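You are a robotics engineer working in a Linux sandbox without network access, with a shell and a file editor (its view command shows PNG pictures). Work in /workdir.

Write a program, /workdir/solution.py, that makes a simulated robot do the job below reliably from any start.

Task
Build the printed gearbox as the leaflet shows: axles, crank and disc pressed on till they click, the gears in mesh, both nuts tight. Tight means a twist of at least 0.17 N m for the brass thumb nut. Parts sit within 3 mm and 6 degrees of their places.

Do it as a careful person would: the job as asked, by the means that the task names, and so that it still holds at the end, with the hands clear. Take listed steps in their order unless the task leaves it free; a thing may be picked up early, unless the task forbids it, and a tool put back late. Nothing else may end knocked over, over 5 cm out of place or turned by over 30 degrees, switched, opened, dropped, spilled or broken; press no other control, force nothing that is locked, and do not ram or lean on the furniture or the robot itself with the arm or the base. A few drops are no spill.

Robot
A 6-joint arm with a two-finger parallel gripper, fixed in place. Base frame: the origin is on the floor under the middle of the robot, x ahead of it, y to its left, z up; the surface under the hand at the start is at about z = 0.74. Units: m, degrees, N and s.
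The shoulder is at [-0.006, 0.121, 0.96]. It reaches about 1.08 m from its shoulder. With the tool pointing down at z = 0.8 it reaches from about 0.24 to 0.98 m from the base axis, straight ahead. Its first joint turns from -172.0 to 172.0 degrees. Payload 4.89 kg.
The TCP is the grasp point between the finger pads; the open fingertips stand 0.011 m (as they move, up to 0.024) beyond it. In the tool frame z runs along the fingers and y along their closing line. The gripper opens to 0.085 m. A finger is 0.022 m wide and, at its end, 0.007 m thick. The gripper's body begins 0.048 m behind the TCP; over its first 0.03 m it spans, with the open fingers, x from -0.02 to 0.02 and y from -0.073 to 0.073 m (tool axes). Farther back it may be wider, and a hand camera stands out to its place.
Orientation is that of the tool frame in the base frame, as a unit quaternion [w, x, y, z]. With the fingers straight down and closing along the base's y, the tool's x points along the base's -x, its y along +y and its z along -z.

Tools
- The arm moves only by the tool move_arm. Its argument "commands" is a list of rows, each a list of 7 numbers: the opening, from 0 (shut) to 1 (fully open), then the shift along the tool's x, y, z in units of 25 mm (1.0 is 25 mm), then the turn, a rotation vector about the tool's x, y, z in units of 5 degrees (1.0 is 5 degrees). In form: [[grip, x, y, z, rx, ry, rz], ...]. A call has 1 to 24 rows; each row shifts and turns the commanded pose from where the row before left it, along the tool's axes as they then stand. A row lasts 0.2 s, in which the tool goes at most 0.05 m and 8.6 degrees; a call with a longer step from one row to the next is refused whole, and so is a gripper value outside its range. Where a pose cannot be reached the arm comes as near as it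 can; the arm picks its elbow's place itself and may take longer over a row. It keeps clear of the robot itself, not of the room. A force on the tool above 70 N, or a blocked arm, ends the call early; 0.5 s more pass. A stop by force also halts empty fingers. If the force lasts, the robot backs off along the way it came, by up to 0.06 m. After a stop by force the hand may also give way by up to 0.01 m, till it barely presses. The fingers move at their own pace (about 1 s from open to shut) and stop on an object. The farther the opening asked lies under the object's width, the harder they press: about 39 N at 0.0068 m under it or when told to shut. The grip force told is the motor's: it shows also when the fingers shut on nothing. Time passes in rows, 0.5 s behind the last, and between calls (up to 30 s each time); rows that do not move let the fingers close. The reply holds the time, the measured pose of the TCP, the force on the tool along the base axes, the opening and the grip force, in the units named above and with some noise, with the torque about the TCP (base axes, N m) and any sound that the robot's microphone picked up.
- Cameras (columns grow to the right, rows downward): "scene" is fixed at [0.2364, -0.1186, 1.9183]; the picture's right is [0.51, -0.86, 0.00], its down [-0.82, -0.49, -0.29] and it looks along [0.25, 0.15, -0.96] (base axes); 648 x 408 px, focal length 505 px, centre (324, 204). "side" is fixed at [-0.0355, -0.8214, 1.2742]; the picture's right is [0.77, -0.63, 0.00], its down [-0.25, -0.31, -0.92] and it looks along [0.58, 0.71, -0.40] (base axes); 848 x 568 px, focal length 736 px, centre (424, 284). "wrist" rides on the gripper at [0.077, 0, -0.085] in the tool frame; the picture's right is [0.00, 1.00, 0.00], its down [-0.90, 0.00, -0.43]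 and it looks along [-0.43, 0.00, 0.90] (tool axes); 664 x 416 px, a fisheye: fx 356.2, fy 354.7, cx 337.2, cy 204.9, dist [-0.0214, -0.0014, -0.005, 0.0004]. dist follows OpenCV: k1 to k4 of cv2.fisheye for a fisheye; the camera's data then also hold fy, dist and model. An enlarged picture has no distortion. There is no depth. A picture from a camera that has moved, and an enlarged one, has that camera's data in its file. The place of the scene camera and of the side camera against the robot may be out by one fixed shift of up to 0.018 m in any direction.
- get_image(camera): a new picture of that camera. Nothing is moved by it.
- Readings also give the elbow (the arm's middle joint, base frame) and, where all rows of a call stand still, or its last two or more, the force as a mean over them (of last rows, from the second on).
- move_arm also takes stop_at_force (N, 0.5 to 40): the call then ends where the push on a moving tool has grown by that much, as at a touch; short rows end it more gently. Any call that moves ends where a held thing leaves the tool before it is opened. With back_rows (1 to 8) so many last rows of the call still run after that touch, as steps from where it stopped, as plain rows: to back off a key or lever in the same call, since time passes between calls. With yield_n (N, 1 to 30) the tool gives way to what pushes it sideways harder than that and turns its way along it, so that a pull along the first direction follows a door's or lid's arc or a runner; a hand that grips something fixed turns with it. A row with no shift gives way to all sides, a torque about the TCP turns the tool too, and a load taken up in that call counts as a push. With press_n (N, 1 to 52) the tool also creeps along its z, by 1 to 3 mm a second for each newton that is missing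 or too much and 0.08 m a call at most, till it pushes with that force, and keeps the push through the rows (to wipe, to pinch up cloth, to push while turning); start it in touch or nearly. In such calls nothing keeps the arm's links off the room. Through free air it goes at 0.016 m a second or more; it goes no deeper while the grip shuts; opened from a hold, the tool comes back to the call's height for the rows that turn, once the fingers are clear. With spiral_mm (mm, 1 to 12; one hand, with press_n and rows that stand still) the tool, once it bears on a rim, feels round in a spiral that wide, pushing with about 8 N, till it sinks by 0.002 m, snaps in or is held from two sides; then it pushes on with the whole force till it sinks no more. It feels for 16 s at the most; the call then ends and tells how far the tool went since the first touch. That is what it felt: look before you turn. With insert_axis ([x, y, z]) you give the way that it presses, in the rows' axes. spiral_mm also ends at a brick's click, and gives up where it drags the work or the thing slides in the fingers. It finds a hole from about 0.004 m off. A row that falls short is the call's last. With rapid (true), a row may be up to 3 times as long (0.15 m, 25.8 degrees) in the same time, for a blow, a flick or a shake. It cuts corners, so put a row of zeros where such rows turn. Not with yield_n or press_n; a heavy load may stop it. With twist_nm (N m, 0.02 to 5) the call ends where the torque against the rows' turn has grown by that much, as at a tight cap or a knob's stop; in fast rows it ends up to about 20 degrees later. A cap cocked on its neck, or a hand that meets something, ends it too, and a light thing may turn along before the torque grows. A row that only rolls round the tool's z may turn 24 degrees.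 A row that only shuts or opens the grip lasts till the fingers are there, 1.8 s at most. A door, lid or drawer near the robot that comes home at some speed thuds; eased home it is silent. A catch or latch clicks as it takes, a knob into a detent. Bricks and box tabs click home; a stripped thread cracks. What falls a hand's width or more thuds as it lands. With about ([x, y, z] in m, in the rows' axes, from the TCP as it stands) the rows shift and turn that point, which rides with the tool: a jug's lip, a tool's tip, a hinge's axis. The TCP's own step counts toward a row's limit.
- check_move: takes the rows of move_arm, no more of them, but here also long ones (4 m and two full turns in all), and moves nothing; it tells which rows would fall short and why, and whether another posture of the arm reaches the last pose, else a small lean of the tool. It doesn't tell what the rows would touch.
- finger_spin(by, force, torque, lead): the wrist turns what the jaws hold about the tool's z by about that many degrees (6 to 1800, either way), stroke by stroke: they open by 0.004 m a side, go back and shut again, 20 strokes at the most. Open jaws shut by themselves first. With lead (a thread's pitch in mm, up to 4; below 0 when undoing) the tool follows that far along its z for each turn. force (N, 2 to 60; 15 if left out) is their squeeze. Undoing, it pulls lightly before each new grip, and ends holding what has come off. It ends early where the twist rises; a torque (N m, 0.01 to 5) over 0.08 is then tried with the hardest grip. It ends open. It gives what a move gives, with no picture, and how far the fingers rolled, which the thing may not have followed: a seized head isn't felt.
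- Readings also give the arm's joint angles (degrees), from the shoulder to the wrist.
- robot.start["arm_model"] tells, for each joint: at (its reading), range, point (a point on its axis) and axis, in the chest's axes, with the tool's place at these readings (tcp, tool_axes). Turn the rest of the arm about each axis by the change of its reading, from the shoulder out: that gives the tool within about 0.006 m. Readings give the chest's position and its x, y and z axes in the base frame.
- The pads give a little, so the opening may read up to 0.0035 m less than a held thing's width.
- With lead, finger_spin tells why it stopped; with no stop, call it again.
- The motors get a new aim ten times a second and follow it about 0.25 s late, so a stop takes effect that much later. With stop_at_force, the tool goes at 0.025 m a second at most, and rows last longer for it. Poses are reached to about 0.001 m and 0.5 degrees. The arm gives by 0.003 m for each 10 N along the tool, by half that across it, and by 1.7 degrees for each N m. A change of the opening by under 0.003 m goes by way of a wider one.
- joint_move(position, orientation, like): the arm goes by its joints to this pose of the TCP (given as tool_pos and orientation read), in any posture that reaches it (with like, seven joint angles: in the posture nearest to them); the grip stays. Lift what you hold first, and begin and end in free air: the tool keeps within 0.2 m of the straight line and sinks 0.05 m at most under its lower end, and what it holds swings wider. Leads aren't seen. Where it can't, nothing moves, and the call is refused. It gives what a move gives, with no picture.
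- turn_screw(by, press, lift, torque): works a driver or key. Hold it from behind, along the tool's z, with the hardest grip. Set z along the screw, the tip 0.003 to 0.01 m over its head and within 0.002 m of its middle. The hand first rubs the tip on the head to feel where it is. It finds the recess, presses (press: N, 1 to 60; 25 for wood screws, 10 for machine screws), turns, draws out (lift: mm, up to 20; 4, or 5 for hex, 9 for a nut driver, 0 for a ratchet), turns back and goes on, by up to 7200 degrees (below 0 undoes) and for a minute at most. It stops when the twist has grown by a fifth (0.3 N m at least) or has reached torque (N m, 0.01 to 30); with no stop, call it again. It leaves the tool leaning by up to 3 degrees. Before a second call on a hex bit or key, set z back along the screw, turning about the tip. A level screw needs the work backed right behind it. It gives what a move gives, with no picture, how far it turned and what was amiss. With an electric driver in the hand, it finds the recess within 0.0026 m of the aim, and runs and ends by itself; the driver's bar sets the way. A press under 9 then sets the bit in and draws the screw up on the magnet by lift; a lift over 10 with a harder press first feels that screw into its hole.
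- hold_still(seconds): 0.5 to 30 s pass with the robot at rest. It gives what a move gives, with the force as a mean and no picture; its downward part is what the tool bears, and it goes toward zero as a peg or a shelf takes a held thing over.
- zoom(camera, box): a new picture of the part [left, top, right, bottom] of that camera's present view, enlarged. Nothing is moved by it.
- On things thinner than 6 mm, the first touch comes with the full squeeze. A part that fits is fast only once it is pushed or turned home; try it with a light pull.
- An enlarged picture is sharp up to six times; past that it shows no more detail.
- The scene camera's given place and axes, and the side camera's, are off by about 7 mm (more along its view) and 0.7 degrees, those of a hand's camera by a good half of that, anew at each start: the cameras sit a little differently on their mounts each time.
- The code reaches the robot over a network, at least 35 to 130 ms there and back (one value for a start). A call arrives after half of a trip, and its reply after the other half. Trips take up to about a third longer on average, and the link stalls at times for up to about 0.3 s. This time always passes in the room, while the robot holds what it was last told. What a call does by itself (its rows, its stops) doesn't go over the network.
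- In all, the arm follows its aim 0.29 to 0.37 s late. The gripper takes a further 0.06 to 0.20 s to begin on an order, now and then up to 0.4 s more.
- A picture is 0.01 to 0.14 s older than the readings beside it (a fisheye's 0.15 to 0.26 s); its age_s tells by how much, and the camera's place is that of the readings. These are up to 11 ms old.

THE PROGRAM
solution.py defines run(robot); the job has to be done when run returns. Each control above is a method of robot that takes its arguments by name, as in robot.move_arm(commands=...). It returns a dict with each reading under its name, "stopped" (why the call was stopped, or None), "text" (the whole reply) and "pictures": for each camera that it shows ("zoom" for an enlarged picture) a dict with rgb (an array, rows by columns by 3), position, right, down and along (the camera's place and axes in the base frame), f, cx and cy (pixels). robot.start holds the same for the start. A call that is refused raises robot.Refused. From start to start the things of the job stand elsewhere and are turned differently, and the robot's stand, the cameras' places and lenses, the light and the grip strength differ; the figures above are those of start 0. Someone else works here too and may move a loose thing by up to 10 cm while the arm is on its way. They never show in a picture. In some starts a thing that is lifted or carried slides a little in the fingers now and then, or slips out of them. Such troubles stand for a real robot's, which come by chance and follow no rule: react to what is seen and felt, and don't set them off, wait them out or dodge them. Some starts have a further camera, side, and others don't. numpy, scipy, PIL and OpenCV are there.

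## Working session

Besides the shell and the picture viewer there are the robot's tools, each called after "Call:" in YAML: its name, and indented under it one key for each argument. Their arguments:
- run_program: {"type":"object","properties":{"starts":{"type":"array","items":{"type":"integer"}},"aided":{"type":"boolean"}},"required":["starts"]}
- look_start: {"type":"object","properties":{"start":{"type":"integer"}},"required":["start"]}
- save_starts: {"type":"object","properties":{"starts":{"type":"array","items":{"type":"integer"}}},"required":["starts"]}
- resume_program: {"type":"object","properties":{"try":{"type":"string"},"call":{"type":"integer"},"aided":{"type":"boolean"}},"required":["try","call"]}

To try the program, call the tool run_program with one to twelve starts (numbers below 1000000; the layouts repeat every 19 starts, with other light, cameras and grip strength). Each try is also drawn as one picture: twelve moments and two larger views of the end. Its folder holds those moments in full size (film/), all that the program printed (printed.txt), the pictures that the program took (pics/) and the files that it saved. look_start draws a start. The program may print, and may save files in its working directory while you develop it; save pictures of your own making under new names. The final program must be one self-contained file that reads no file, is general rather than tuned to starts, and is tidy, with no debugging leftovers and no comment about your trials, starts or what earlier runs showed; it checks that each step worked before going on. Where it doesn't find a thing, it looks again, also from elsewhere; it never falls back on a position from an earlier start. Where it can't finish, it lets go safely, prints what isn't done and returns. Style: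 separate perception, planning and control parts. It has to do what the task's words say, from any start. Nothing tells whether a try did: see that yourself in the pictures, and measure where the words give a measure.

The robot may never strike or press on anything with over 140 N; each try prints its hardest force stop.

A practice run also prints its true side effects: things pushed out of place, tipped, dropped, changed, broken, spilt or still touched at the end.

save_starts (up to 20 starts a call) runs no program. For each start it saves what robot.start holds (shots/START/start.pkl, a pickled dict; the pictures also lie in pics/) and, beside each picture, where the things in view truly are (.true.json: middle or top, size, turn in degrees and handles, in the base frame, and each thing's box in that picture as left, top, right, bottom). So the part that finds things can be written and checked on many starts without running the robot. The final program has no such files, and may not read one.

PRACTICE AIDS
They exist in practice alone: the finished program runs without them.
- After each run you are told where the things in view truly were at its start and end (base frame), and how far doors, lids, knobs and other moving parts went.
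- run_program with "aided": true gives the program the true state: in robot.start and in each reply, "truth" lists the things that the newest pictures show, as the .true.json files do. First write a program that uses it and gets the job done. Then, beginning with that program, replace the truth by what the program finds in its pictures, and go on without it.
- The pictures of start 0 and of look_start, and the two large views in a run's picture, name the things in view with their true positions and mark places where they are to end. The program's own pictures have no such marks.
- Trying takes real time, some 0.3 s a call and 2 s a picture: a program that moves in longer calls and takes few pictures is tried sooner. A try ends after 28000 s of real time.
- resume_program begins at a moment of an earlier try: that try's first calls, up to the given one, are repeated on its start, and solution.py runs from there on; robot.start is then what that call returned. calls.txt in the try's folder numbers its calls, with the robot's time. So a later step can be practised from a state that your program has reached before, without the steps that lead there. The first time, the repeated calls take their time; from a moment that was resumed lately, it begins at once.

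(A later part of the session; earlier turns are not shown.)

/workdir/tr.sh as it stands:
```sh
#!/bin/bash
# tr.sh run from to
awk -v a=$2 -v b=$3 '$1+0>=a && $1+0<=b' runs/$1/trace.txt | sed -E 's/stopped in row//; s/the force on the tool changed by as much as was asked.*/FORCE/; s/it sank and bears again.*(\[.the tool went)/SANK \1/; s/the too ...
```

```bash
cd /workdir; cat src/e_arm.py src/f_ctl.py; cat tail_dev.py cfg.py tail_drop.py; cat rp.py show.py
```

```text
# ======================================================================== planning

def hand_axes(yaw, pitch=0.0):
    """Tool axes that point down, leaning by `pitch` about the closing line; the camera looks towards `yaw`."""
    return rotation(UP * yaw) @ np.diag([-1.0, 1.0, -1.0]) @ rotation((0, pitch, 0))


@dataclass
class Posture:
    swivel: float       # the first joint
    roll: float         # the last joint
    stretch: float      # the share of its full length that the arm spans
    reach: float        # the distance of the wrist from the first joint's axis
    skew: float         # how far the tool leans out of the arm's plane
    wrist: np.ndarray   # the middles of the three wrist joints

    def possible(self, slack=0.0):
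        return (0.185 - 0.005 * slack < self.stretch < 0.982 + 0.006 * slack and self.reach > 0.2 and abs(self.roll) < 170 + 2 * slack
                and abs(self.swivel) < 165 and abs(self.skew) < 60)


class Kinematics:
    """Closed-form postures of the arm, with the elbow up as it starts."""

    def __init__(self, start):
        model = start["arm_model"]
        points, side = np.array(model["point"]), np.array(model["axis"][1])
        self.origin = points[0] + start["chest position"]
        offsets = (points - points[0]) @ side
        flat = points - offsets[:, None] * side
        self.upper_arm, self.forearm = length(flat[3] - flat[1]), length(flat[4] - flat[3])
        self.offset, self.wrist_width = offsets[6], offsets[6] - offsets[4]
        self.wrist_length, self.hand_length = length(flat[6] - flat[5]) / np.sqrt(2), length(model["tcp"] - points[6])
        self.hand_length += self.wrist_length

    def posture(self, pose):
        along = pose[:3, 2]
        outer = pose[:3, 3] - along * self.hand_length
        away = outer - self.origin
        swivel = heading(away) - np.degrees(np.arcsin(min(1.0, self.offset / (length(away[:2]) + 1e-9))))
        side = direction(swivel + 90)
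        link = np.cross(side, along)
        link /= length(link) + 1e-9
        middle = outer + link * self.wrist_length
        roll = np.degrees(np.arctan2(np.cross(link, pose[:3, 0]) @ along, link @ pose[:3, 0]))
        inner = middle - side * self.wrist_width
        stretch = length(middle - side * self.offset - self.origin) / (self.upper_arm + self.forearm)
        skew = np.degrees(np.arcsin(side @ along))
        return Posture(swivel, roll, stretch, length(away[:2]), skew, np.array([outer, middle, inner]))

    def blend(self, start, goal, step=45 * MM):
        """Poses on the way to the goal: round the first joint, with the last one turning evenly within its range."""
        first, last = self.posture(start), self.posture(goal)
        spin = (last.swivel - last.roll) - (first.swivel - first.roll)
        lean = rotation_vector((rotation(UP * spin) @ start[:3, :3]).T @ goal[:3, :3])
        ends = np.array([(heading(away), length(away[:2]), away[2]) for away in np.array([start, goal])[:, :3, 3] - self.origin])

        def between(share):
            angle, radius, z = ends[0] + (ends[1] - ends[0]) * share
            pose = frame(self.origin + direction(angle) * radius + UP * z,
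                         axes=rotation(UP * spin * share) @ start[:3, :3] @ rotation(lean * share))
            return pose @ frame(yaw=first.roll + (last.roll - first.roll) * share - self.posture(pose).roll)

        count = 1
        while True:
            poses = [between(share) for share in np.linspace(0, 1, count + 1)]
            steps = [inverse(before) @ after for before, after in zip(poses, poses[1:])]
            excess = max(max(length(one[:3, 3]) / step, length(rotation_vector(one)) / 8) for one in steps)
            if excess <= 1.001:
                return poses[1:]
            count = int(np.ceil(count * excess))

    def drawn_in(self, pose, by=0.0):
        """The pose brought nearer to the robot by at least so much, and till it is within reach."""
        inward = -direction(heading(pose[:3, 3] - self.origin))
        pose = shifted(pose, inward * np.clip(self.posture(pose).reach - 0.35, 0, by))
        while self.posture(pose).stretch > 0.982 and self.posture(pose).reach > 0.35:
            pose = shifted(pose, inward * 5 * MM)
        return pose


class Space:
    """The things that the hand has to keep clear of."""

    def __init__(self, kinematics, table, things):
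        self.kinematics, self.table, self.things = kinematics, table, things
        self.points = np.vstack([thing.cloud for thing in things] + [np.zeros((0, 3))])

    def keep_near(self, point, reach):
        self.points = self.points[length(self.points - point) < reach]

    def room(self, pose, gap, load=None, above=-np.inf):
        """The least distance of the hand, the wrist and a load from the table and from what stands `above` a level."""
        hand, wrist = hand_model(round(gap / MM)), self.kinematics.posture(pose).wrist
        points = self.points[self.points[:, 2] > above]
        local = apply(inverse(pose), points)
        near = local[(abs(local[:, :2]) < (0.13, 0.11)).all(1) & (local[:, 2] < 0.05) & (local[:, 2] > -0.22)]
        high = points[points[:, 2] > wrist[:, 2].min() - 0.09]
        gaps = [hand.distance(near), HOUSING.distance(near) - 3 * MM, length(high[:, None] - wrist).ravel() - 0.07]
        if above < self.table:
            corners = apply(pose, np.vstack([hand.corners, HOUSING.corners]))
            gaps += [corners[:, 2] - self.table, wrist[:, 2] - 0.07 - self.table]
        if load is not None:
            near = local[length(local - load.middle) < load.model.radius + load.model.height + 0.02]
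            gaps.append(load.model.distance(apply(inverse(load.pose), near)))
        return np.concatenate(gaps + [[0.03]]).min()

    def level_to_pass(self, start, goal, width):
        """The top of the highest thing, the leaflet aside, near the way between two poses."""
        track = np.array([pose[:2, 3] for pose in [start, *self.kinematics.blend(start, goal)]])
        tops = [self.table]
        for thing in self.things:
            if thing.model is not LEAFLET and length(track - thing.middle[:2]).min() < thing.model.radius + width:
                tops.append(thing.cloud[:, 2].max())
        return max(tops)

    def route(self, start, goal, gap, load=None):
        """Poses that lead to the goal, if possible up, over everything and down; None if there is no clear way."""
        corners = hand_model(round(gap / MM)).corners
        if load is not None:
            corners = np.vstack([corners, load.cloud])
        level = self.level_to_pass(start, goal, 0.12 if load is None else 0.08 + load.model.radius) + 0.02
        given = min(self.room(start, gap, load), self.room(goal, gap, load)) - MM

        def raised(pose, extra, inward):
            lack = level + extra - apply(pose, corners)[:, 2].min()
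            return self.kinematics.drawn_in(shifted(pose, UP * max(0, lack)), inward)

        def leaving(pose, manner, extra, inward):
            """The stops from a pose to the height of travel: straight up, aslant, or first back along the fingers."""
            first = (raised(pose, extra, 0), pose, pose @ frame(-UP * 0.1))[manner]
            return [pose, first, raised(first if manner == 2 else pose, extra, inward)]

        def legs(stops, step):
            return [self.kinematics.blend(here, there, step) for here, there in zip(stops, stops[1:]) if not np.allclose(here, there)]

        detours = ((0, 0), (0.04, 0), (0, 0.1), (0.05, 0.2), (0.1, 0.3), (0.1, 0.5), (-0.1, 0.1))
        for least, (out, down), detour in product((8 * MM, 3 * MM), sorted(product(range(3), repeat=2), key=max), detours):
            stops = leaving(start, out, *detour) + leaving(goal, down, *detour)[::-1]
            if all(self.kinematics.posture(pose).possible(slack=2) and self.room(pose, gap, load) > min(least, given)
                   for leg in legs(stops, 15 * MM) for pose in leg):
                return [pose for leg in legs(stops, 45 * MM) for pose in (*leg, leg[-1])]
        return None

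    def lookout(self, target, distance, yaw, pitch=0.0, roll=0.0, bearing=25.0):
        """The pose from which the camera has the target at a distance, `bearing` degrees off the tool's z."""
        axes = hand_axes(yaw, pitch) @ rotation((roll, 0, 0))
        sight = rotation((0, -bearing, 0)) @ UP * distance
        return frame(target - axes @ (CAMERA_ON_TOOL[:3, 3] + sight), axes=axes)

    def free(self, pose, gap=WIDEST):
        return self.kinematics.posture(pose).possible() and self.room(pose, gap) > 20 * MM

    def viewpoints(self, target, distance, yaw, bearing=25.0, blockers=()):
        """Free poses with a clear sight of the target, those nearest to the wish first."""
        choices = product((1, 1.25, 1.55, 2), range(-180, 180, 20), (0, -10, 10, -20, 20, -30, 30))
        for far, turn, pitch in sorted(choices, key=lambda c: c[0] * 3 + abs(c[1]) / 60 + abs(c[2]) / 14):
            pose = self.lookout(target, distance * far, yaw + turn, pitch, bearing=bearing)
            eye = apply(pose, CAMERA_ON_TOOL[:3, 3])
            if self.free(pose) and not any(thing.hides(target[None], eye)[0] for thing in blockers):
                yield pose


# ======================================================================== control

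GIVE = 0.3 * MM    # how far the arm gives along the tool for each newton


class Mishap(Exception):
    """Something went amiss that another attempt may mend."""


class Impasse(Exception):
    """The work cannot go on."""


class Arm:
    """The robot's calls in terms of poses."""

    def __init__(self, robot):
        self.robot = robot
        self.kinematics = Kinematics(robot.start)
        self.lens = robot.start["pictures"].get("wrist") or robot.get_image(camera="wrist")["pictures"]["wrist"]
        self.bias = apply(View(self.lens).stated, inverse(CAMERA_ON_TOOL)[:3, 3]) - robot.start["tool_pos"]
        self.mount = np.eye(4)
        self.held = None        # the part in the hand, in the tool's frame
        self.width = 0.0        # of that part, between the pads
        self.lost_at = None     # where a part last slipped out
        self.clicked = False    # whether a click was heard since this was last cleared
        self.popped = False     # likewise, whether something was heard to come out of its catch
        self.read(robot.start)
        self.lose_track()
        self.opening = min(self.gap, WIDEST)

    @property
    def load(self):
        return self.held.at(self.pose @ self.held.pose)

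    def read(self, reply):
        w, x, y, z = reply["orientation"]
        self.pose = frame(reply["tool_pos"] + self.bias, axes=Rotation.from_quat([x, y, z, w]).as_matrix())
        self.gap, self.squeeze = reply["finger_gap"], reply["finger_force"]
        self.force, self.reply = np.array(reply["ft_force"]), reply
        self.clicked = self.clicked or bool(re.search("heard:.*(snap|click)", reply["text"]))
        self.popped = self.popped or bool(re.search("heard:.*pop", reply["text"]))
        return reply

    @property
    def fell_short(self):
        return "out of reach" in self.reply["text"]

    def send(self, rows, **options):
        """Runs rows, and tells why they were stopped if they were."""
        try:
            return self.read(self.robot.move_arm(commands=rows, **options))["stopped"]
        except self.robot.Refused as refusal:
            raise Mishap(f"a move was refused: {refusal}") from refusal

    def follow(self, poses, still=1, **options):
        """Runs through the poses; tells whether the arm got through without a stop."""
        grip = float(np.clip(self.opening / WIDEST, 0, 1))
        poses = [*poses] + [poses[-1] if poses else self.aim] * still
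        for first in range(0, len(poses), 24):
            path = [self.aim, *poses[first:first + 24]]
            steps = [inverse(before) @ after for before, after in zip(path, path[1:])]
            rows = [[grip, *(step[:3, 3] / 0.025).tolist(), *(rotation_vector(step) / 5).tolist()] for step in steps]
            stopped = self.send(rows, **options)
            if not (stopped or options or self.fell_short) and length(self.pose[:3, 3] - path[-1][:3, 3]) > 3 * MM:
                stopped = self.send([[grip] + [0] * 6] * 4)
            self.track(path, stopped, "press_n" in options)
            if self.held and self.gap < self.width - 5 * MM:
                self.lost_at, self.held = self.load.middle, None
                raise Mishap("it slipped out of the fingers")
            if stopped or self.fell_short:
                return not stopped
        return True

    def track(self, path, stopped, pressed):
        """Keeps up with the commanded pose, from which the next rows will start."""
        here = self.pose[:3, 3]
        strides = length(np.diff([pose[:3, 3] for pose in path], axis=0))
        self.aim = path[-1]
        self.doubt += (0.003 * strides.sum()) ** 2
        if stopped and "on the row's line" in stopped:
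            row = min(int(re.search(r"row (\d+)", stopped).group(1)), len(path) - 1)
            before, line = path[row - 1], path[row][:3, 3] - path[row - 1][:3, 3]
            self.aim = shifted(before, line * ((here - before[:3, 3]) @ line) / (line @ line + 1e-12))
        elif stopped or self.fell_short:
            self.lose_track()
        elif pressed:
            self.aim = shifted(self.aim, UP * (here[2] - self.aim[2, 3] - self.force[2] * GIVE))
            self.doubt += (0.5 * MM) ** 2
        elif strides.sum() > 2 * MM and length(self.force) < 2:
            scatter = (0.5 * MM if strides.max() < 6 * MM else 1.4 * MM) ** 2
            gain = self.doubt / (self.doubt + scatter)
            self.aim = shifted(self.aim, gain * (here - self.aim[:3, 3]))
            self.aim = turned(self.aim, 0.3 * rotation_vector(self.pose @ inverse(self.aim)), self.aim[:3, 3])
            self.doubt *= 1 - gain

    def lose_track(self):
        self.aim, self.doubt = self.pose, MM ** 2

    def move(self, goal, step=45 * MM, **options):
        return self.follow(self.kinematics.blend(self.aim, goal, step), **options)

    def shift(self, offset, **options):
        return self.move(shifted(self.aim, offset), **options)

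    def set_fingers(self, opening, **options):
        self.opening = opening
        self.follow([], **options)

    def spin(self, **options):
        self.read(self.robot.finger_spin(**options))
        self.opening = self.gap
        self.lose_track()

    def view(self, centre=None, radius=0.0):
        """A picture from the hand camera: all that it sees, or an enlarged part around a point."""
        if centre is None:
            picture = self.robot.get_image(camera="wrist")["pictures"]["wrist"]
        else:
            whole = View(self.lens)
            whole.stated = self.pose @ CAMERA_ON_TOOL
            whole.remount(self.mount)
            half = np.clip(radius / whole.pixel(centre), 56, whole.size[1] / 2)
            middle = np.clip(whole.project(centre), half, whole.size - half)
            box = np.r_[middle - half, middle + half].round().astype(int).tolist()
            picture = self.robot.zoom(camera="wrist", box=box)["pictures"]["zoom"]
        view = View(picture, self.mount)
        self.pose = view.stated @ inverse(CAMERA_ON_TOOL)
        view.blockers.append(Thing(hand_model(round(self.gap / MM)), self.pose))
        return view


# ---- development logging
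import pickle as _pk, time as _time, traceback as _tb, builtins as _bi
np.set_printoptions(suppress=True, linewidth=220, precision=4)
_out = open('trace.txt', 'w'); _pics = []; _S = {}
def _log(*a):
    _bi.print(f"{_S.get('t', 0):7.1f}", *a, file=_out, flush=True)
def print(*a):
    _bi.print(f"{_S.get('t', 0):.0f}", *a); _log('!!', *a)
def _fmt(t):
    if t is None: return 'None'
    return f"{t.model.name} {(t.position * 1000).round(1)} yaw {t.yaw:.1f} tilt {tilt(t.pose):.1f} m {t.match:.2f}"
_read = Arm.read
def _read2(self, reply):
    _read(self, reply); _S['t'] = reply['time']; _S['arm'] = self
    extra = [l for l in reply['text'].split('\n') if l and not l.startswith(('time', 'tool_pos', 'orientation', 'ft_force', 'moment', 'finger_', 'joint', 'elbow', 'chest', 'stopped', 'mean force', 'truth'))]
    import sys
    f = sys._getframe(1); names = []
    while f and len(names) < 3:
        if f.f_code.co_name not in ('follow', 'move', 'shift', '_w', '<listcomp>', '<lambda>'): names.append(f.f_code.co_name)
        f = f.f_back
    h = ''
    if self.held is not None and 'bench' in _S: h = 'held@' + str((apply(inverse(_S['bench'].base.pose), self.load.position) * 1000 - [0, 0, DECK]).round(1))
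    _log('  ', '<'.join(names[:2]), (self.pose[:3, 3] * 1000).round(1), h, 'F', reply['ft_force'], 'Mz', reply['moment'][2], 'gap', reply['finger_gap'], reply['finger_force'], str(extra)[:200] if extra else '', (reply['stopped'] or '')[:130])
    return reply
Arm.read = _read2
_view = Arm.view
def _view2(self, centre=None, radius=0.0):
    import sys
    v = _view(self, centre, radius); f = sys._getframe(1); names = []
    while f and len(names) < 2:
        if f.f_code.co_name not in ('view', '_w', '<listcomp>', '<lambda>'): names.append(f.f_code.co_name)
        f = f.f_back
    v.entry = dict(n=len(_pics), t=_S['t'], tag='<'.join(names), step=_S.get('step'), jpg=cv2.imencode('.jpg', v.rgb, [1, 96, cv2.IMWRITE_JPEG_SAMPLING_FACTOR, cv2.IMWRITE_JPEG_SAMPLING_FACTOR_444])[1], stated=v.stated, focal=v.focal, centre=v.centre, dist=v.fisheye, gap=self.gap, mount=self.mount, things=[],
                   blockers=[(b.model.name, b.pose) for b in (_S['bench'].fixed if 'bench' in _S and _S['bench'].base else [])], loose=[(b.model.name, b.pose, b.match) for b in (_S['bench'].loose if 'bench' in _S else [])], held=self.held and (self.held.model.name, self.held.pose))
    _pics.append(v.entry); _log('   pic', v.entry['n'], v.entry['tag']); _S['view'] = v
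    return v
Arm.view = _view2
def _note(t):
    if t is not None and 'view' in _S: _S['view'].entry['things'].append((t.model.name, t.pose, t.match))
def _wrap(owner, name, after):
    old = getattr(owner, name) if owner else globals()[name]
    def _w(*a, **k):
        t0 = _time.process_time(); r = old(*a, **k); after(r, _time.process_time() - t0, *a); return r
    if owner: setattr(owner, name, _w)
    else: globals()[name] = _w
def _a(r, dt, views, model, tip, point):
    if views[-1].fisheye is None: _note(r); _log(' fit', _fmt(r))
_wrap(None, 'fit_part', _a)
def _a(r, dt, views, part, *a):
    _note(r)
    if views[0].fisheye is None or r.match < 0.4: _log(' refit', _fmt(r), 'moved', ((r.position - part.position) * 1000).round(1))
_wrap(None, 'refit', _a)
def _a(r, dt, view, part, tool, *more):
    _note(r); d = (inverse(tool) @ r.pose)[:3, 3] - (inverse(tool) @ part.pose)[:3, 3]
    _log(' in hand', 'SWING' if len(more) > 2 else '', r.model.name, 'SLID' if length(d) > .0007 else '', 'moved', (d * 1000).round(1), 'tilt %.1f m %.2f (was %.2f)' % (tilt(r.pose), r.match, part.match))
_wrap(None, 'fit_in_hand', _a)
def _a(r, dt, view, model, base, place, span):
    _note(r); _log(' on pin', model.name, ((apply(inverse(base.pose), r.position) - place) * 1000).round(1), 'yaw %.1f m %.2f' % (wrap(r.yaw - base.yaw), r.match))
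_wrap(None, 'fit_on_pin', _a)
def _a(r, dt, self, view): _note(self.base); _log(' base', r, _fmt(self.base))
_wrap(Bench, 'follow_base', _a)
def _a(r, dt, self, base): _S['bench'] = self.bench; _log('calibrated', r, (self.arm.mount[:3, 3] * 1000).round(1), self.bench.base and _fmt(self.bench.base))
_wrap(Scout, 'calibrate', _a)
def _lst(r): return '; '.join(f"{p.model.name} {(p.middle * 1000).round()} {p.match:.2f}" + (' t%d' % tilt(p.pose) if tilt(p.pose) > 5 else '') for p in r)
def _a(r, dt, self, views): _log('resting %.0fs' % dt, _lst(r))
_wrap(Bench, 'resting_parts', _a)
def _a(r, dt, self, views): _log('stray %.0fs' % dt, _lst(r))
_wrap(Bench, 'stray_parts', _a)
def _a(r, dt, self, views):
    if r: _log('ABSENT', (np.array(r) * 1000).round().tolist(), [m.name for m in self.missing])
_wrap(Bench, 'drop_absent', _a)
def _a(r, dt, self, views, model, point, *g):
    if views[-1].fisheye is None: _note(r); _log(' anyhow %.0fs' % dt, _fmt(r))
_wrap(Bench, 'fit_anyhow', _a)
def _a(r, dt, self, part): _log(' dragging %.0fs' % dt, r and (round(180 - tilt(r[0])), r[1]))
_wrap(Planner, 'dragging', _a)
def _a(r, dt, self, part, step): _log(' grip %.0fs' % dt, r and f"pitch {180 - tilt(r.pose):.0f} yaw {heading(r.pose[:3, 1]) - 90:.0f} held {((inverse(r.pose) @ r.part.pose)[:3, 3] * 1000).round(1)} w {r.width:.3f} o {r.opening:.3f} direct {r.direct} cost {r.cost:.1f}")
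_wrap(Planner, 'grip', _a)
_carry = Builder.carry_out
def _carry2(self, step):
    _S['step'] = STEPS.index(step); _log('=====', _S['step'], step); return _carry(self, step)
Builder.carry_out = _carry2
_run = run
def run(robot):
    try: _run(robot)
    except Exception: print(_tb.format_exc()[-1500:])
    b = _S.get('bench')
    _pk.dump(dict(pics=_pics, bench=b and dict(pose=b.pose, leaflet=b.leaflet.pose, trays=[t.pose for t in b.trays])), open('log.pkl', 'wb')); _out.close()

CAP = 1900; SKIP_NUT = True
def DROP(step):
    if 'first' not in _S: _S['first'] = int(_S['rng'].choice([0, 4, 7, 8, 11, 15]))
    return 0.9 if step >= _S['first'] else 0
_wy = Planner.wanted_yaw
def _wy2(self, model):
    a, p = _wy(self, model)
    return (a + TOOTH / 2, p) if model in DRIVEN_BY else (a, p)
Planner.wanted_yaw = _wy2


# ---- induced drops (development only)
import sys as _sys, zlib as _z
class _Dropper:
    def __init__(self, robot):
        self._r = robot; self.rng = np.random.default_rng(_z.crc32(robot.start['pictures']['wrist']['rgb'].tobytes())); self.count = Counter(); _S['rng'] = self.rng
    def __getattr__(self, n): return getattr(self._r, n)
    def get_image(self, **k):
        r = self._r.get_image(**k); self.truth(r); return r
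    def zoom(self, **k):
        r = self._r.zoom(**k); self.truth(r); return r
    def truth(self, r):
        try: self.truth2(r)
        except Exception as e: _log('truth error', repr(e), str(r.get('truth'))[:300])
    def truth2(self, r):
        if _S.get('dropped') == _S.get('step', -1) and r.get('truth'):
            T = r['truth']; T = T if isinstance(T, list) else T.get('things', T); key = STEPS[_S['step']].model.name.split()[0]
            if isinstance(T, dict): T = [t for v in T.values() for t in (v['things'] if isinstance(v, dict) else v)]
            txt = '; '.join(f"{np.array(t['centre']) * 1000} t{t.get('tilt')} y{t.get('yaw')}" for t in T if key in t['name'].split() and ('pillar' in t['name']) == (key == 'pillar'))
            if txt and txt != _S.get('truthtxt'): _S['truthtxt'] = txt; _log('   TRUTH', txt)
    def move_arm(self, commands, **k):
        if _S.get('t', 0) > CAP and not _S.get('capped'): _S['capped'] = 1; raise Impasse('time cap')
        f = _sys._getframe(1); names = []
        while f: names.append(f.f_code.co_name); f = f.f_back
        arm, st = _S.get('arm'), _S.get('step')
        if arm and arm.held and 'travel' in names and 'line_up' in names and len(commands) > 8 and not self.count[st]:
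            self.count[st] += 1
            if self.rng.random() < DROP(st):
                n = int(self.rng.integers(1, len(commands) - 1)); o = (arm.gap + 0.008) / WIDEST
                rows = commands[:n] + [[o, *r[1:]] for r in commands[n:n + 3]]
                self._r.move_arm(commands=rows)
                r = dict(self._r.move_arm(commands=[[0, 0, 0, 0, 0, 0, 0]] * 3)); r['stopped'] = 'stopped in row 1: the held thing left the tool'
                _S['dropped'] = st; print('INDUCED DROP', STEPS[st].model.name, f'row {n} of {len(commands)}'); return r
        return self._r.move_arm(commands=commands, **k)
def _tighten(self, step):
    self.arm.held = None; self.arm.spin(by=360, lead=1.0, torque=0.2); globals()['SEATED'] = 8 * MM
if SKIP_NUT: Builder.tighten = _tighten
_run0 = _run
def _run(robot): _run0(_Dropper(robot))
from show import *
def replay(run, ns, at=None):
    """views ns of a run and the bench as known at picture `at`"""
    L=LOG(run); P=L['pics']; b=L['bench']; B=Bench(b['pose']); B.leaflet=Thing(LEAFLET,b['leaflet']); B.trays=[Thing(m,p) for m,p in zip((AXLE_TRAY,BAR_TRAY),b['trays'])]
    e=P[at] if at is not None else next(e for e in P[ns[-1]:] if e['blockers'])
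    bl=e['blockers']; B.base=Thing(BASE,bl[3][1]); B.fitted=[Thing(MODELS[n],inverse(B.base.pose)@p) for n,p in bl[4:]]
    B.loose=[Thing(MODELS[n],p,m) for n,p,m in (e if at is not None else P[ns[-1]]).get('loose',[])]
    return [mk2(dict(P[n],mount=P[-1]['mount'])) for n in ns],B
def lst(r): return '; '.join(f"{p.model.name} {(p.middle * 1000).round()} {p.match:.2f}" + (' t%d' % tilt(p.pose) if tilt(p.pose) > 5 else '') for p in r)
def kin(k): return Kinematics(pickle.load(open(f'shots/{k%19}/start.pkl','rb')))
from sv import *
def LOG(r): return pickle.load(open(glob.glob(f'/workdir/runs/{r}/log.pkl')[0],'rb'))
def mk2(e):
    e=dict(e,rgb=cv2.imdecode(e['jpg'],1)); return mk(e,e['mount'])
if __name__=='__main__':
    ims=[]
    for r,ns in zip(sys.argv[2::2],sys.argv[3::2]):
        L=LOG(r)['pics']
        for n in ns.split(','):
            e=L[int(n.rstrip('r'))]; v=mk2(e); v.blockers+=[Thing(MODELS[a],p) for a,p in e['blockers'] if a not in [t[0] for t in e['things']]]
            im=overlay(v,[] if n.endswith('r') else [Thing(MODELS[t[0]],t[1]) for t in e['things']]); cv2.putText(im,f"{r[-7:]} {n} {e['tag']}",(5,22),0,.7,(0,255,255),2); ims.append(im)
    mont(ims[:12],'v/a.png',int(sys.argv[1]),1560//int(sys.argv[1]))
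```

```bash
cd /workdir; for s in 51 53 54 64 52; do echo "== $s"; cat runs/019_start$s/printed.txt | cut -c1-150 | tail -32; done
```

```text
== 51
382 INDUCED DROP pinion row 13 of 22
387 the pinion at x = -58 mm: it slipped out of the fingers
482 the pinion at x = -58 mm: it is no longer where it was
598 INDUCED DROP blue gear row 9 of 24
603 the blue gear at x = -19 mm: it slipped out of the fingers
972 Stopped: no blue gear was found
972 Not done: the blue gear at x = -19 mm, the green gear at x = 19 mm, the output gear at x = 58 mm, the pillar at x = -104 mm, the pillar at x = 104
== 53
98 INDUCED DROP axle row 18 of 22
105 the axle at x = -58 mm: it slipped out of the fingers
209 INDUCED DROP axle row 8 of 22
214 the axle at x = -19 mm: it slipped out of the fingers
445 the axle at x = 58 mm: it is no longer where it was
548 the axle at x = 58 mm: it is no longer where it was
650 the axle at x = 58 mm: it is no longer where it was
755 the axle at x = 58 mm: it is no longer where it was
849 the axle at x = 58 mm: it is no longer where it was
946 the axle at x = 58 mm: it is no longer where it was
1070 the axle at x = 58 mm: it is no longer where it was
1221 the axle at x = 58 mm: it is no longer where it was
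1315 the axle at x = 58 mm: it is no longer where it was
1406 the axle at x = 58 mm: it is no longer where it was
1573 the axle at x = 58 mm: it is no longer where it was
1670 the axle at x = 58 mm: it is no longer where it was
1679 Stopped: the axle at x = 58 mm could not be fitted
1679 Not done: the axle at x = 58 mm, the short spacer at x = -19 mm, the medium spacer at x = 19 mm, the long spacer at x = 58 mm, the pinion at x = 
== 54
394 INDUCED DROP blue gear row 2 of 16
398 the blue gear at x = -19 mm: it slipped out of the fingers
490 INDUCED DROP green gear row 16 of 18
496 the green gear at x = 19 mm: it slipped out of the fingers
581 INDUCED DROP output gear row 13 of 18
588 the output gear at x = 58 mm: it slipped out of the fingers
606 INDUCED DROP pillar row 5 of 14
610 the pillar at x = -104 mm: it slipped out of the fingers
689 INDUCED DROP pillar row 12 of 20
694 the pillar at x = 104 mm: it slipped out of the fingers
862 the pillar at x = 104 mm: it cannot be gripped where it lies
905 the pillar at x = 104 mm: it cannot be gripped where it lies
947 the pillar at x = 104 mm: it cannot be gripped where it lies
989 the pillar at x = 104 mm: it cannot be gripped where it lies
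1031 the pillar at x = 104 mm: it cannot be gripped where it lies
1072 the pillar at x = 104 mm: it cannot be gripped where it lies
1113 the pillar at x = 104 mm: it cannot be gripped where it lies
1157 the pillar at x = 104 mm: it cannot be gripped where it lies
1200 the pillar at x = 104 mm: it cannot be gripped where it lies
1241 the pillar at x = 104 mm: it cannot be gripped where it lies
1284 the pillar at x = 104 mm: it cannot be gripped where it lies
1321 Stopped: the pillar at x = 104 mm could not be fitted
1321 Not done: the pillar at x = 104 mm, the medium spacer at x = -19 mm, the short spacer at x = 19 mm, the bridge bar at x = 0 mm, the thumb nut at 
== 64
432 INDUCED DROP blue gear row 10 of 17
437 the blue gear at x = -19 mm: it slipped out of the fingers
595 INDUCED DROP green gear row 5 of 18
599 the green gear at x = 19 mm: it slipped out of the fingers
752 INDUCED DROP output gear row 3 of 18
755 the output gear at x = 58 mm: it slipped out of the fingers
846 INDUCED DROP pillar row 10 of 16
851 the pillar at x = -104 mm: it slipped out of the fingers
942 INDUCED DROP pillar row 4 of 22
946 the pillar at x = 104 mm: it slipped out of the fingers
1041 INDUCED DROP medium spacer row 13 of 21
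1047 the medium spacer at x = -19 mm: it slipped out of the fingers
1123 INDUCED DROP short spacer row 1 of 24
1126 the short spacer at x = 19 mm: it slipped out of the fingers
1212 INDUCED DROP bridge bar row 10 of 16
1218 the bridge bar at x = 0 mm: it slipped out of the fingers
1311 INDUCED DROP thumb nut row 10 of 19
1317 the thumb nut at x = -104 mm: it slipped out of the fingers
1421 INDUCED DROP thumb nut row 5 of 22
1425 the thumb nut at x = 104 mm: it slipped out of the fingers
1537 INDUCED DROP crank row 19 of 21
1544 the crank at x = -58 mm: it slipped out of the fingers
1714 Stopped: no crank was found
1714 Not done: the crank at x = -58 mm, the disc at x = 58 mm
== 52
486 INDUCED DROP blue gear row 11 of 18
491 the blue gear at x = -19 mm: it slipped out of the fingers
698 the output gear at x = 58 mm: it is no longer where it was
705 the output gear at x = 58 mm: it is no longer where it was
734 INDUCED DROP output gear row 2 of 16
738 the output gear at x = 58 mm: it slipped out of the fingers
825 INDUCED DROP pillar row 9 of 18
830 the pillar at x = -104 mm: it slipped out of the fingers
1013 INDUCED DROP pillar row 6 of 22
1018 the pillar at x = 104 mm: it slipped out of the fingers
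1112 INDUCED DROP medium spacer row 2 of 22
1116 the medium spacer at x = -19 mm: it slipped out of the fingers
1204 INDUCED DROP short spacer row 16 of 20
1211 the short spacer at x = 19 mm: it slipped out of the fingers
1232 INDUCED DROP bridge bar row 11 of 16
1238 the bridge bar at x = 0 mm: it slipped out of the fingers
1258 INDUCED DROP thumb nut row 7 of 20
1262 the thumb nut at x = -104 mm: it slipped out of the fingers
1387 INDUCED DROP thumb nut row 14 of 24
1393 the thumb nut at x = 104 mm: it slipped out of the fingers
1491 the thumb nut at x = 104 mm: it is no longer where it was
1571 the thumb nut at x = 104 mm: it is no longer where it was
1663 INDUCED DROP crank row 9 of 20
1668 the crank at x = -58 mm: it slipped out of the fingers
1781 the crank at x = -58 mm: it is no longer where it was
1924 Stopped: time cap
1924 Not done: the crank at x = -58 mm, the disc at x = 58 mm
```

```bash
cd /workdir; ./tr.sh 019_start51 598 800 220 | grep -v "send<" | head -80
```

```text
 603.0 !! the blue gear at x = -19 mm: it slipped out of the fingers
 607.5 TRUTH [754. 29. 756.] t17 y178.0
 607.5 pic 107 on_pin
 607.5 base True base [625. 168. 739.1] yaw -89.4 tilt 0.0 m 0.81
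 607.5 on pin blue gear [-0. -0. 11.2] yaw 166.5 m 0.20
 610.4 pic 108 on_pin
 610.4 base True base [625.1 167.9 739.1] yaw -89.5 tilt 0.0 m 0.80
 610.4 on pin blue gear [-0. 0. -0.3] yaw 173.1 m 0.09
 616.4 pic 109 on_pin
 616.4 base True base [625.1 168.3 739.1] yaw -89.6 tilt 0.0 m 0.76
 616.4 on pin blue gear [ 0. -0. 12.8] yaw 178.6 m 0.13
 622.3 pic 110 scan<scan_around
 625.6 pic 111 scan<scan_around
 630.6 pic 112 scan<scan_around
 630.6 refit disc [716.3 30.8 739.1] yaw 0.0 tilt 0.0 m 0.35 moved [0.7 0.1 0. ]
 630.6 resting 2s blue gear [757. 29. 748.] 0.42
 636.5 pic 113 close_up<examine
 636.5 fit blue gear [757.2 30.6 739.1] yaw -191.7 tilt 0.0 m 0.31
 640.9 pic 114 close_up<examine
 640.9 fit blue gear [757.3 29.9 739.1] yaw 41.0 tilt 0.0 m 0.28
 648.1 pic 115 close_up<examine
 648.1 fit blue gear [756.6 29.3 739.1] yaw -192.9 tilt 0.0 m 0.26
 648.1 fit blue gear [755.1 29.7 739.1] yaw 7.6 tilt 0.0 m 0.22
 648.1 anyhow 18s blue gear [754.8 25.3 746.1] yaw -91.5 tilt 16.9 m 0.72
 648.1 stray 23s 
 681.9 pic 116 scan<scan_around
 686.6 pic 117 scan<scan_around
 691.3 pic 118 scan<scan_around
 695.9 pic 119 scan<scan_around
 695.9 refit disc [715.2 27.9 739.1] yaw 0.0 tilt 0.0 m 0.30 moved [-0.3 -2.8 0. ]
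 695.9 resting 3s 
 695.9 stray 32s 
 733.0 pic 120 scan<survey
 735.7 pic 121 scan<survey
 738.1 pic 122 scan<survey
 743.3 pic 123 scan<survey
 745.5 pic 124 scan<survey
 748.2 pic 125 scan<survey
 752.1 pic 126 scan<survey
 754.8 pic 127 scan<survey
 757.4 pic 128 scan<survey
 757.4 refit disc [716.2 30.9 739.1] yaw 0.0 tilt 0.0 m 0.29 moved [0.6 0.2 0. ]
 757.4 resting 3s blue gear [757. 28. 748.] 0.46
 764.4 pic 129 close_up<examine
 764.4 fit blue gear [757. 30.5 739.1] yaw 73.8 tilt 0.0 m 0.33
 768.8 pic 130 close_up<examine
 768.8 fit blue gear [757.1 30.4 739.1] yaw 25.7 tilt 0.0 m 0.26
 775.9 pic 131 close_up<examine
 775.9 fit blue gear [757.1 29.8 739.1] yaw 5.0 tilt 0.0 m 0.24
 775.9 fit blue gear [756.1 28.3 739.1] yaw -218.8 tilt 0.0 m 0.26
 775.9 anyhow 17s blue gear [754.9 25.4 746. ] yaw -91.6 tilt 16.8 m 0.77
 775.9 stray 30s 
```

```bash
cd /workdir; ./tr.sh 019_start53 90 560 220 | grep -v "send<" | head -150
```

```text
 92.8 pic 20 grasp<fetch
 92.8 refit axle [764.1 265.8 745. ] yaw 0.0 tilt 0.0 m 0.74 moved [-0.2 -0.1 0. ]
 96.6 pic 21 grasp<fetch
 96.6 in hand axle SLID moved [-1. 0.2 -0. ] tilt 0.0 m 0.53 (was 0.74)
 98.2 !! INDUCED DROP axle row 18 of 22
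 104.9 !! the axle at x = -58 mm: it slipped out of the fingers
 109.5 TRUTH [766. 445. 781.] t0 y-90.0; [766. 385. 781.] t0 y-90.0; [766. 325. 781.] t0 y-90.0
 109.5 pic 22 on_pin
 109.5 base True base [667.1 61.2 739. ] yaw -90.0 tilt 0.0 m 0.78
 109.5 on pin axle [ 0. -0. 9.8] yaw 0.0 m 0.09
 113.8 pic 23 on_pin
 113.8 base True base [667.2 61.2 739. ] yaw -90.0 tilt 0.0 m 0.85
 113.8 on pin axle [ 0. 0. 10.4] yaw 0.0 m 0.04
 121.0 pic 24 on_pin
 121.0 base True base [667.1 61.4 739. ] yaw -89.9 tilt 0.0 m 0.81
 121.0 on pin axle [-0. 0. 8.] yaw 0.0 m 0.05
 126.7 pic 25 scan<scan_around
 129.9 pic 26 scan<scan_around
 134.9 pic 27 scan<scan_around
 134.9 resting 13s axle [679. 84. 765.] 0.48 t90
 151.8 pic 28 close_up<examine
 151.8 fit axle [670. 50.5 765. ] yaw 74.5 tilt 90.0 m 0.63
 155.1 pic 29 close_up<examine
 155.1 fit axle [669.9 50.4 765. ] yaw 74.2 tilt 90.0 m 0.66
 158.2 pic 30 close_up<examine
 158.2 fit axle [764.2 325.6 745. ] yaw 0.0 tilt 0.0 m 0.71
 158.2 pic 31 revisit<choose
 158.2 grip 0s pitch 0 yaw 15 held [ 0. 0. 69.] w 0.008 o 0.022 direct True cost 0.0
 162.6 pic 32 grasp<fetch
 162.6 refit axle [764.5 326. 745. ] yaw 0.0 tilt 0.0 m 0.82 moved [0.3 0.4 0. ]
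 166.8 pic 33 grasp<fetch
 166.8 in hand axle moved [-0.7 -0.2 0. ] tilt 0.0 m 0.66 (was 0.82)
 173.8 TRUTH [766. 445. 781.] t0 y-90.0; [766. 385. 781.] t0 y-90.0; [670. 118. 878.] t0 y165.0
 173.8 pic 34 sight<line_up
 173.8 in hand axle moved [-0. 0.2 0.5] tilt 0.0 m 0.58 (was 0.66)
 173.8 base True base [667. 61.3 739. ] yaw -90.0 tilt 0.0 m 0.82
 175.8 TRUTH [766. 445. 781.] t0 y-90.0; [766. 385. 781.] t0 y-90.0; [667. 119. 811.] t0 y165.0
 175.8 pic 35 sight<line_up
 175.8 in hand axle moved [ 0. -0. -0.5] tilt 0.0 m 0.52 (was 0.58)
 175.8 base True base [666.8 61.2 739. ] yaw -90.0 tilt 0.0 m 0.72
 194.8 TRUTH [766. 445. 781.] t0 y-90.0; [766. 385. 781.] t0 y-90.0; [668. 119. 783.] t0 y165.0
 194.8 pic 36 on_pin<inspect
 194.8 base True base [666.7 61.3 739. ] yaw -89.9 tilt 0.0 m 0.81
 194.8 on pin axle [-0. 0. -0.6] yaw 0.0 m 0.80
 194.8 ===== 1 the axle at x = -19 mm
 199.3 pic 37 close_up<examine
 199.3 fit axle [764.3 386. 745. ] yaw 0.0 tilt 0.0 m 0.77
 199.3 pic 38 revisit<choose
 199.3 grip 0s pitch 0 yaw 15 held [ 0. 0. 69.] w 0.008 o 0.022 direct True cost 0.0
 203.5 pic 39 grasp<fetch
 203.5 refit axle [765. 386.1 745. ] yaw 0.0 tilt 0.0 m 0.81 moved [0.6 0.2 0. ]
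 207.6 pic 40 grasp<fetch
 207.6 in hand axle moved [-0.1 0.2 0. ] tilt 0.0 m 0.64 (was 0.81)
 209.4 !! INDUCED DROP axle row 8 of 22
 214.0 !! the axle at x = -19 mm: it slipped out of the fingers
 218.7 TRUTH [766. 445. 781.] t0 y-90.0; [739. 206. 756.] t111 y118.0; [668. 119. 783.] t0 y165.0
 218.7 pic 41 on_pin
 218.7 base True base [666.6 61.4 739. ] yaw -89.9 tilt 0.0 m 0.88
 218.7 on pin axle [-0. 0.1 -0.6] yaw 0.0 m 0.14
 221.7 pic 42 on_pin
 221.7 base True base [667. 61.3 739. ] yaw -89.8 tilt 0.0 m 0.82
 221.7 on pin axle [-0. -0. 12.7] yaw 0.0 m 0.18
 228.9 pic 43 on_pin
 228.9 base True base [667. 61.4 739. ] yaw -89.8 tilt 0.0 m 0.82
 228.9 on pin axle [ 0. -0. 7.8] yaw 0.0 m 0.07
 234.4 pic 44 scan<scan_around
 237.7 pic 45 scan<scan_around
 242.7 pic 46 scan<scan_around
 242.7 resting 15s axle [739. 208. 743.] 0.60 t90; axle [667. 173. 765.] 0.43 t90
 262.0 pic 47 close_up<examine
 262.0 fit axle [737.3 182.7 743. ] yaw 78.9 tilt 90.0 m 0.35
 266.2 pic 48 close_up<examine
 266.2 fit axle [739. 174.2 743. ] yaw 79.7 tilt 90.0 m 0.38
 272.9 pic 49 close_up<examine
 272.9 fit axle [738.5 173.4 743. ] yaw 78.9 tilt 90.0 m 0.28
 272.9 fit axle [738.5 173.3 743. ] yaw 78.9 tilt 90.0 m 0.28
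 272.9 anyhow 2s axle [736.5 174.7 740.8] yaw -52.9 tilt 68.9 m 0.85
 279.7 pic 50 close_up<examine
 283.8 pic 51 close_up<examine
 290.3 pic 52 close_up<examine
 290.3 fit axle [734.3 243.7 743. ] yaw -90.1 tilt 90.0 m 0.27
 290.3 anyhow 3s axle [736.3 174.8 741.2] yaw -52.7 tilt 68.8 m 0.82
 290.3 pic 53 revisit<choose
 290.3 grip 10s pitch 45 yaw 87 held [20. 0. 67.3] w 0.008 o 0.022 direct True cost 6.2
 312.0 pic 54 grasp<fetch
 312.0 refit axle [736.1 174.8 741.2] yaw -52.9 tilt 68.8 m 0.75 moved [-0.2 -0. 0. ]
 315.7 TRUTH [766. 445. 781.] t0 y-90.0; [739. 206. 756.] t111 y121.0; [668. 119. 783.] t0 y165.0
 315.7 pic 55 grasp<fetch
 315.7 in hand axle moved [ 0.1 -0.1 0.1] tilt 68.8 m 0.54 (was 0.75)
 326.4 TRUTH [766. 445. 781.] t0 y-90.0; [668. 81. 877.] t180 y-76.0; [668. 119. 783.] t0 y165.0
 326.4 pic 56 sight<line_up
 326.4 in hand axle moved [ 0. -0.2 0.1] tilt 0.0 m 0.64 (was 0.54)
 326.4 base True base [666.4 61.5 739. ] yaw -90.0 tilt 0.0 m 0.80
 328.7 TRUTH [766. 445. 781.] t0 y-90.0; [667. 81. 810.] t180 y-76.0; [668. 119. 783.] t0 y165.0
 328.7 pic 57 sight<line_up
 328.7 in hand axle moved [0. 0.1 0. ] tilt 0.0 m 0.59 (was 0.64)
 328.7 base True base [666.9 61.8 739. ] yaw -89.9 tilt 0.0 m 0.83
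 353.1 TRUTH [766. 445. 781.] t0 y-90.0; [668. 80. 783.] t180 y-76.0; [668. 119. 783.] t0 y165.0
 353.1 pic 58 on_pin<inspect
 353.1 base True base [666.6 61.7 739. ] yaw -89.9 tilt 0.0 m 0.81
 353.1 on pin axle [ 0. 0.1 -0. ] yaw 0.0 m 0.81
 353.1 ===== 2 the axle at x = 19 mm
 358.0 pic 59 close_up<examine
 358.0 fit axle [764.5 445.6 745. ] yaw 0.0 tilt 0.0 m 0.69
 358.0 pic 60 revisit<choose
 358.0 grip 0s pitch 0 yaw 30 held [ 0. 0. 69.] w 0.008 o 0.022 direct True cost 0.0
 362.1 pic 61 grasp<fetch
 362.1 refit axle [764.6 445.9 745. ] yaw 0.0 tilt 0.0 m 0.83 moved [0.1 0.3 0. ]
 366.2 pic 62 grasp<fetch
 366.2 in hand axle moved [-0.5 0. 0. ] tilt 0.0 m 0.56 (was 0.83)
 373.8 pic 63 sight<line_up
 373.8 in hand axle moved [-0. 0.1 -0. ] tilt 0.1 m 0.56 (was 0.56)
 373.8 base True base [666.8 61.8 739. ] yaw -89.9 tilt 0.0 m 0.78
 375.8 pic 64 sight<line_up
 375.8 in hand axle moved [ 0. -0. 0.5] tilt 0.0 m 0.61 (was 0.56)
 375.8 base True base [666.7 61.8 739. ] yaw -89.9 tilt 0.0 m 0.89
 390.1 pic 65 on_pin<inspect
 390.1 base True base [666.6 62. 739. ] yaw -89.9 tilt 0.0 m 0.88
 390.1 on pin axle [ 0. 0. -0.6] yaw 0.0 m 0.85
 390.1 ===== 3 the axle at x = 58 mm
 393.6 pic 66 close_up<examine
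 393.6 fit axle [686.2 119.1 765. ] yaw -103.8 tilt 90.0 m 0.58
 397.5 pic 67 close_up<examine
 397.5 fit axle [670.3 50.9 765. ] yaw 74.7 tilt 90.0 m 0.73
 397.5 pic 68 revisit<choose
 397.5 grip 3s None
 397.5 dragging 6s (46, array([ 0.052, -0.03 , 0. ]))
 436.7 pic 69 close_up<examine
 439.9 pic 70 close_up<examine
 444.9 pic 71 close_up<examine
 444.9 fit axle [713. 87.2 743. ] yaw -75.6 tilt 90.0 m 0.01
 444.9 anyhow 2s axle [713. 87.2 743. ] yaw -75.6 tilt 90.0 m 0.01
 444.9 !! the axle at x = 58 mm: it is no longer where it was
 452.5 pic 72 scan<scan_around
 455.7 pic 73 scan<scan_around
 460.7 pic 74 scan<scan_around
 460.7 refit thumb nut [737.5 99.1 739. ] yaw 0.0 tilt 0.0 m 0.01 moved [-3.5 0.1 0. ]
 460.7 ABSENT [[741.0, 99.0, 745.0]] ['axle', 'thumb nut']
 460.7 resting 18s thumb nut [824. 129. 745.] 0.82; axle [643. 140. 765.] 0.56 t90; axle [681. 84. 765.] 0.54 t90; axle [ 766. -186. 749.] 0.53 t90
 483.3 pic 75 close_up<examine
 483.3 fit thumb nut [824. 128.6 739. ] yaw 0.0 tilt 0.0 m 0.76
 486.2 pic 76 close_up<examine
 486.2 fit axle [640.9 166.5 765. ] yaw -102.2 tilt 90.0 m 0.00
 488.5 pic 77 close_up<examine
 488.5 fit axle [668.8 51.1 765. ] yaw 74.6 tilt 90.0 m 0.90
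 492.4 pic 78 close_up<examine
 492.4 fit axle [670.9 50.5 765. ] yaw 74.8 tilt 90.0 m 0.76
 496.5 pic 79 close_up<examine
 496.5 fit axle [687.5 118.6 765. ] yaw -105.4 tilt 90.0 m 0.89
 500.4 pic 80 close_up<examine
```

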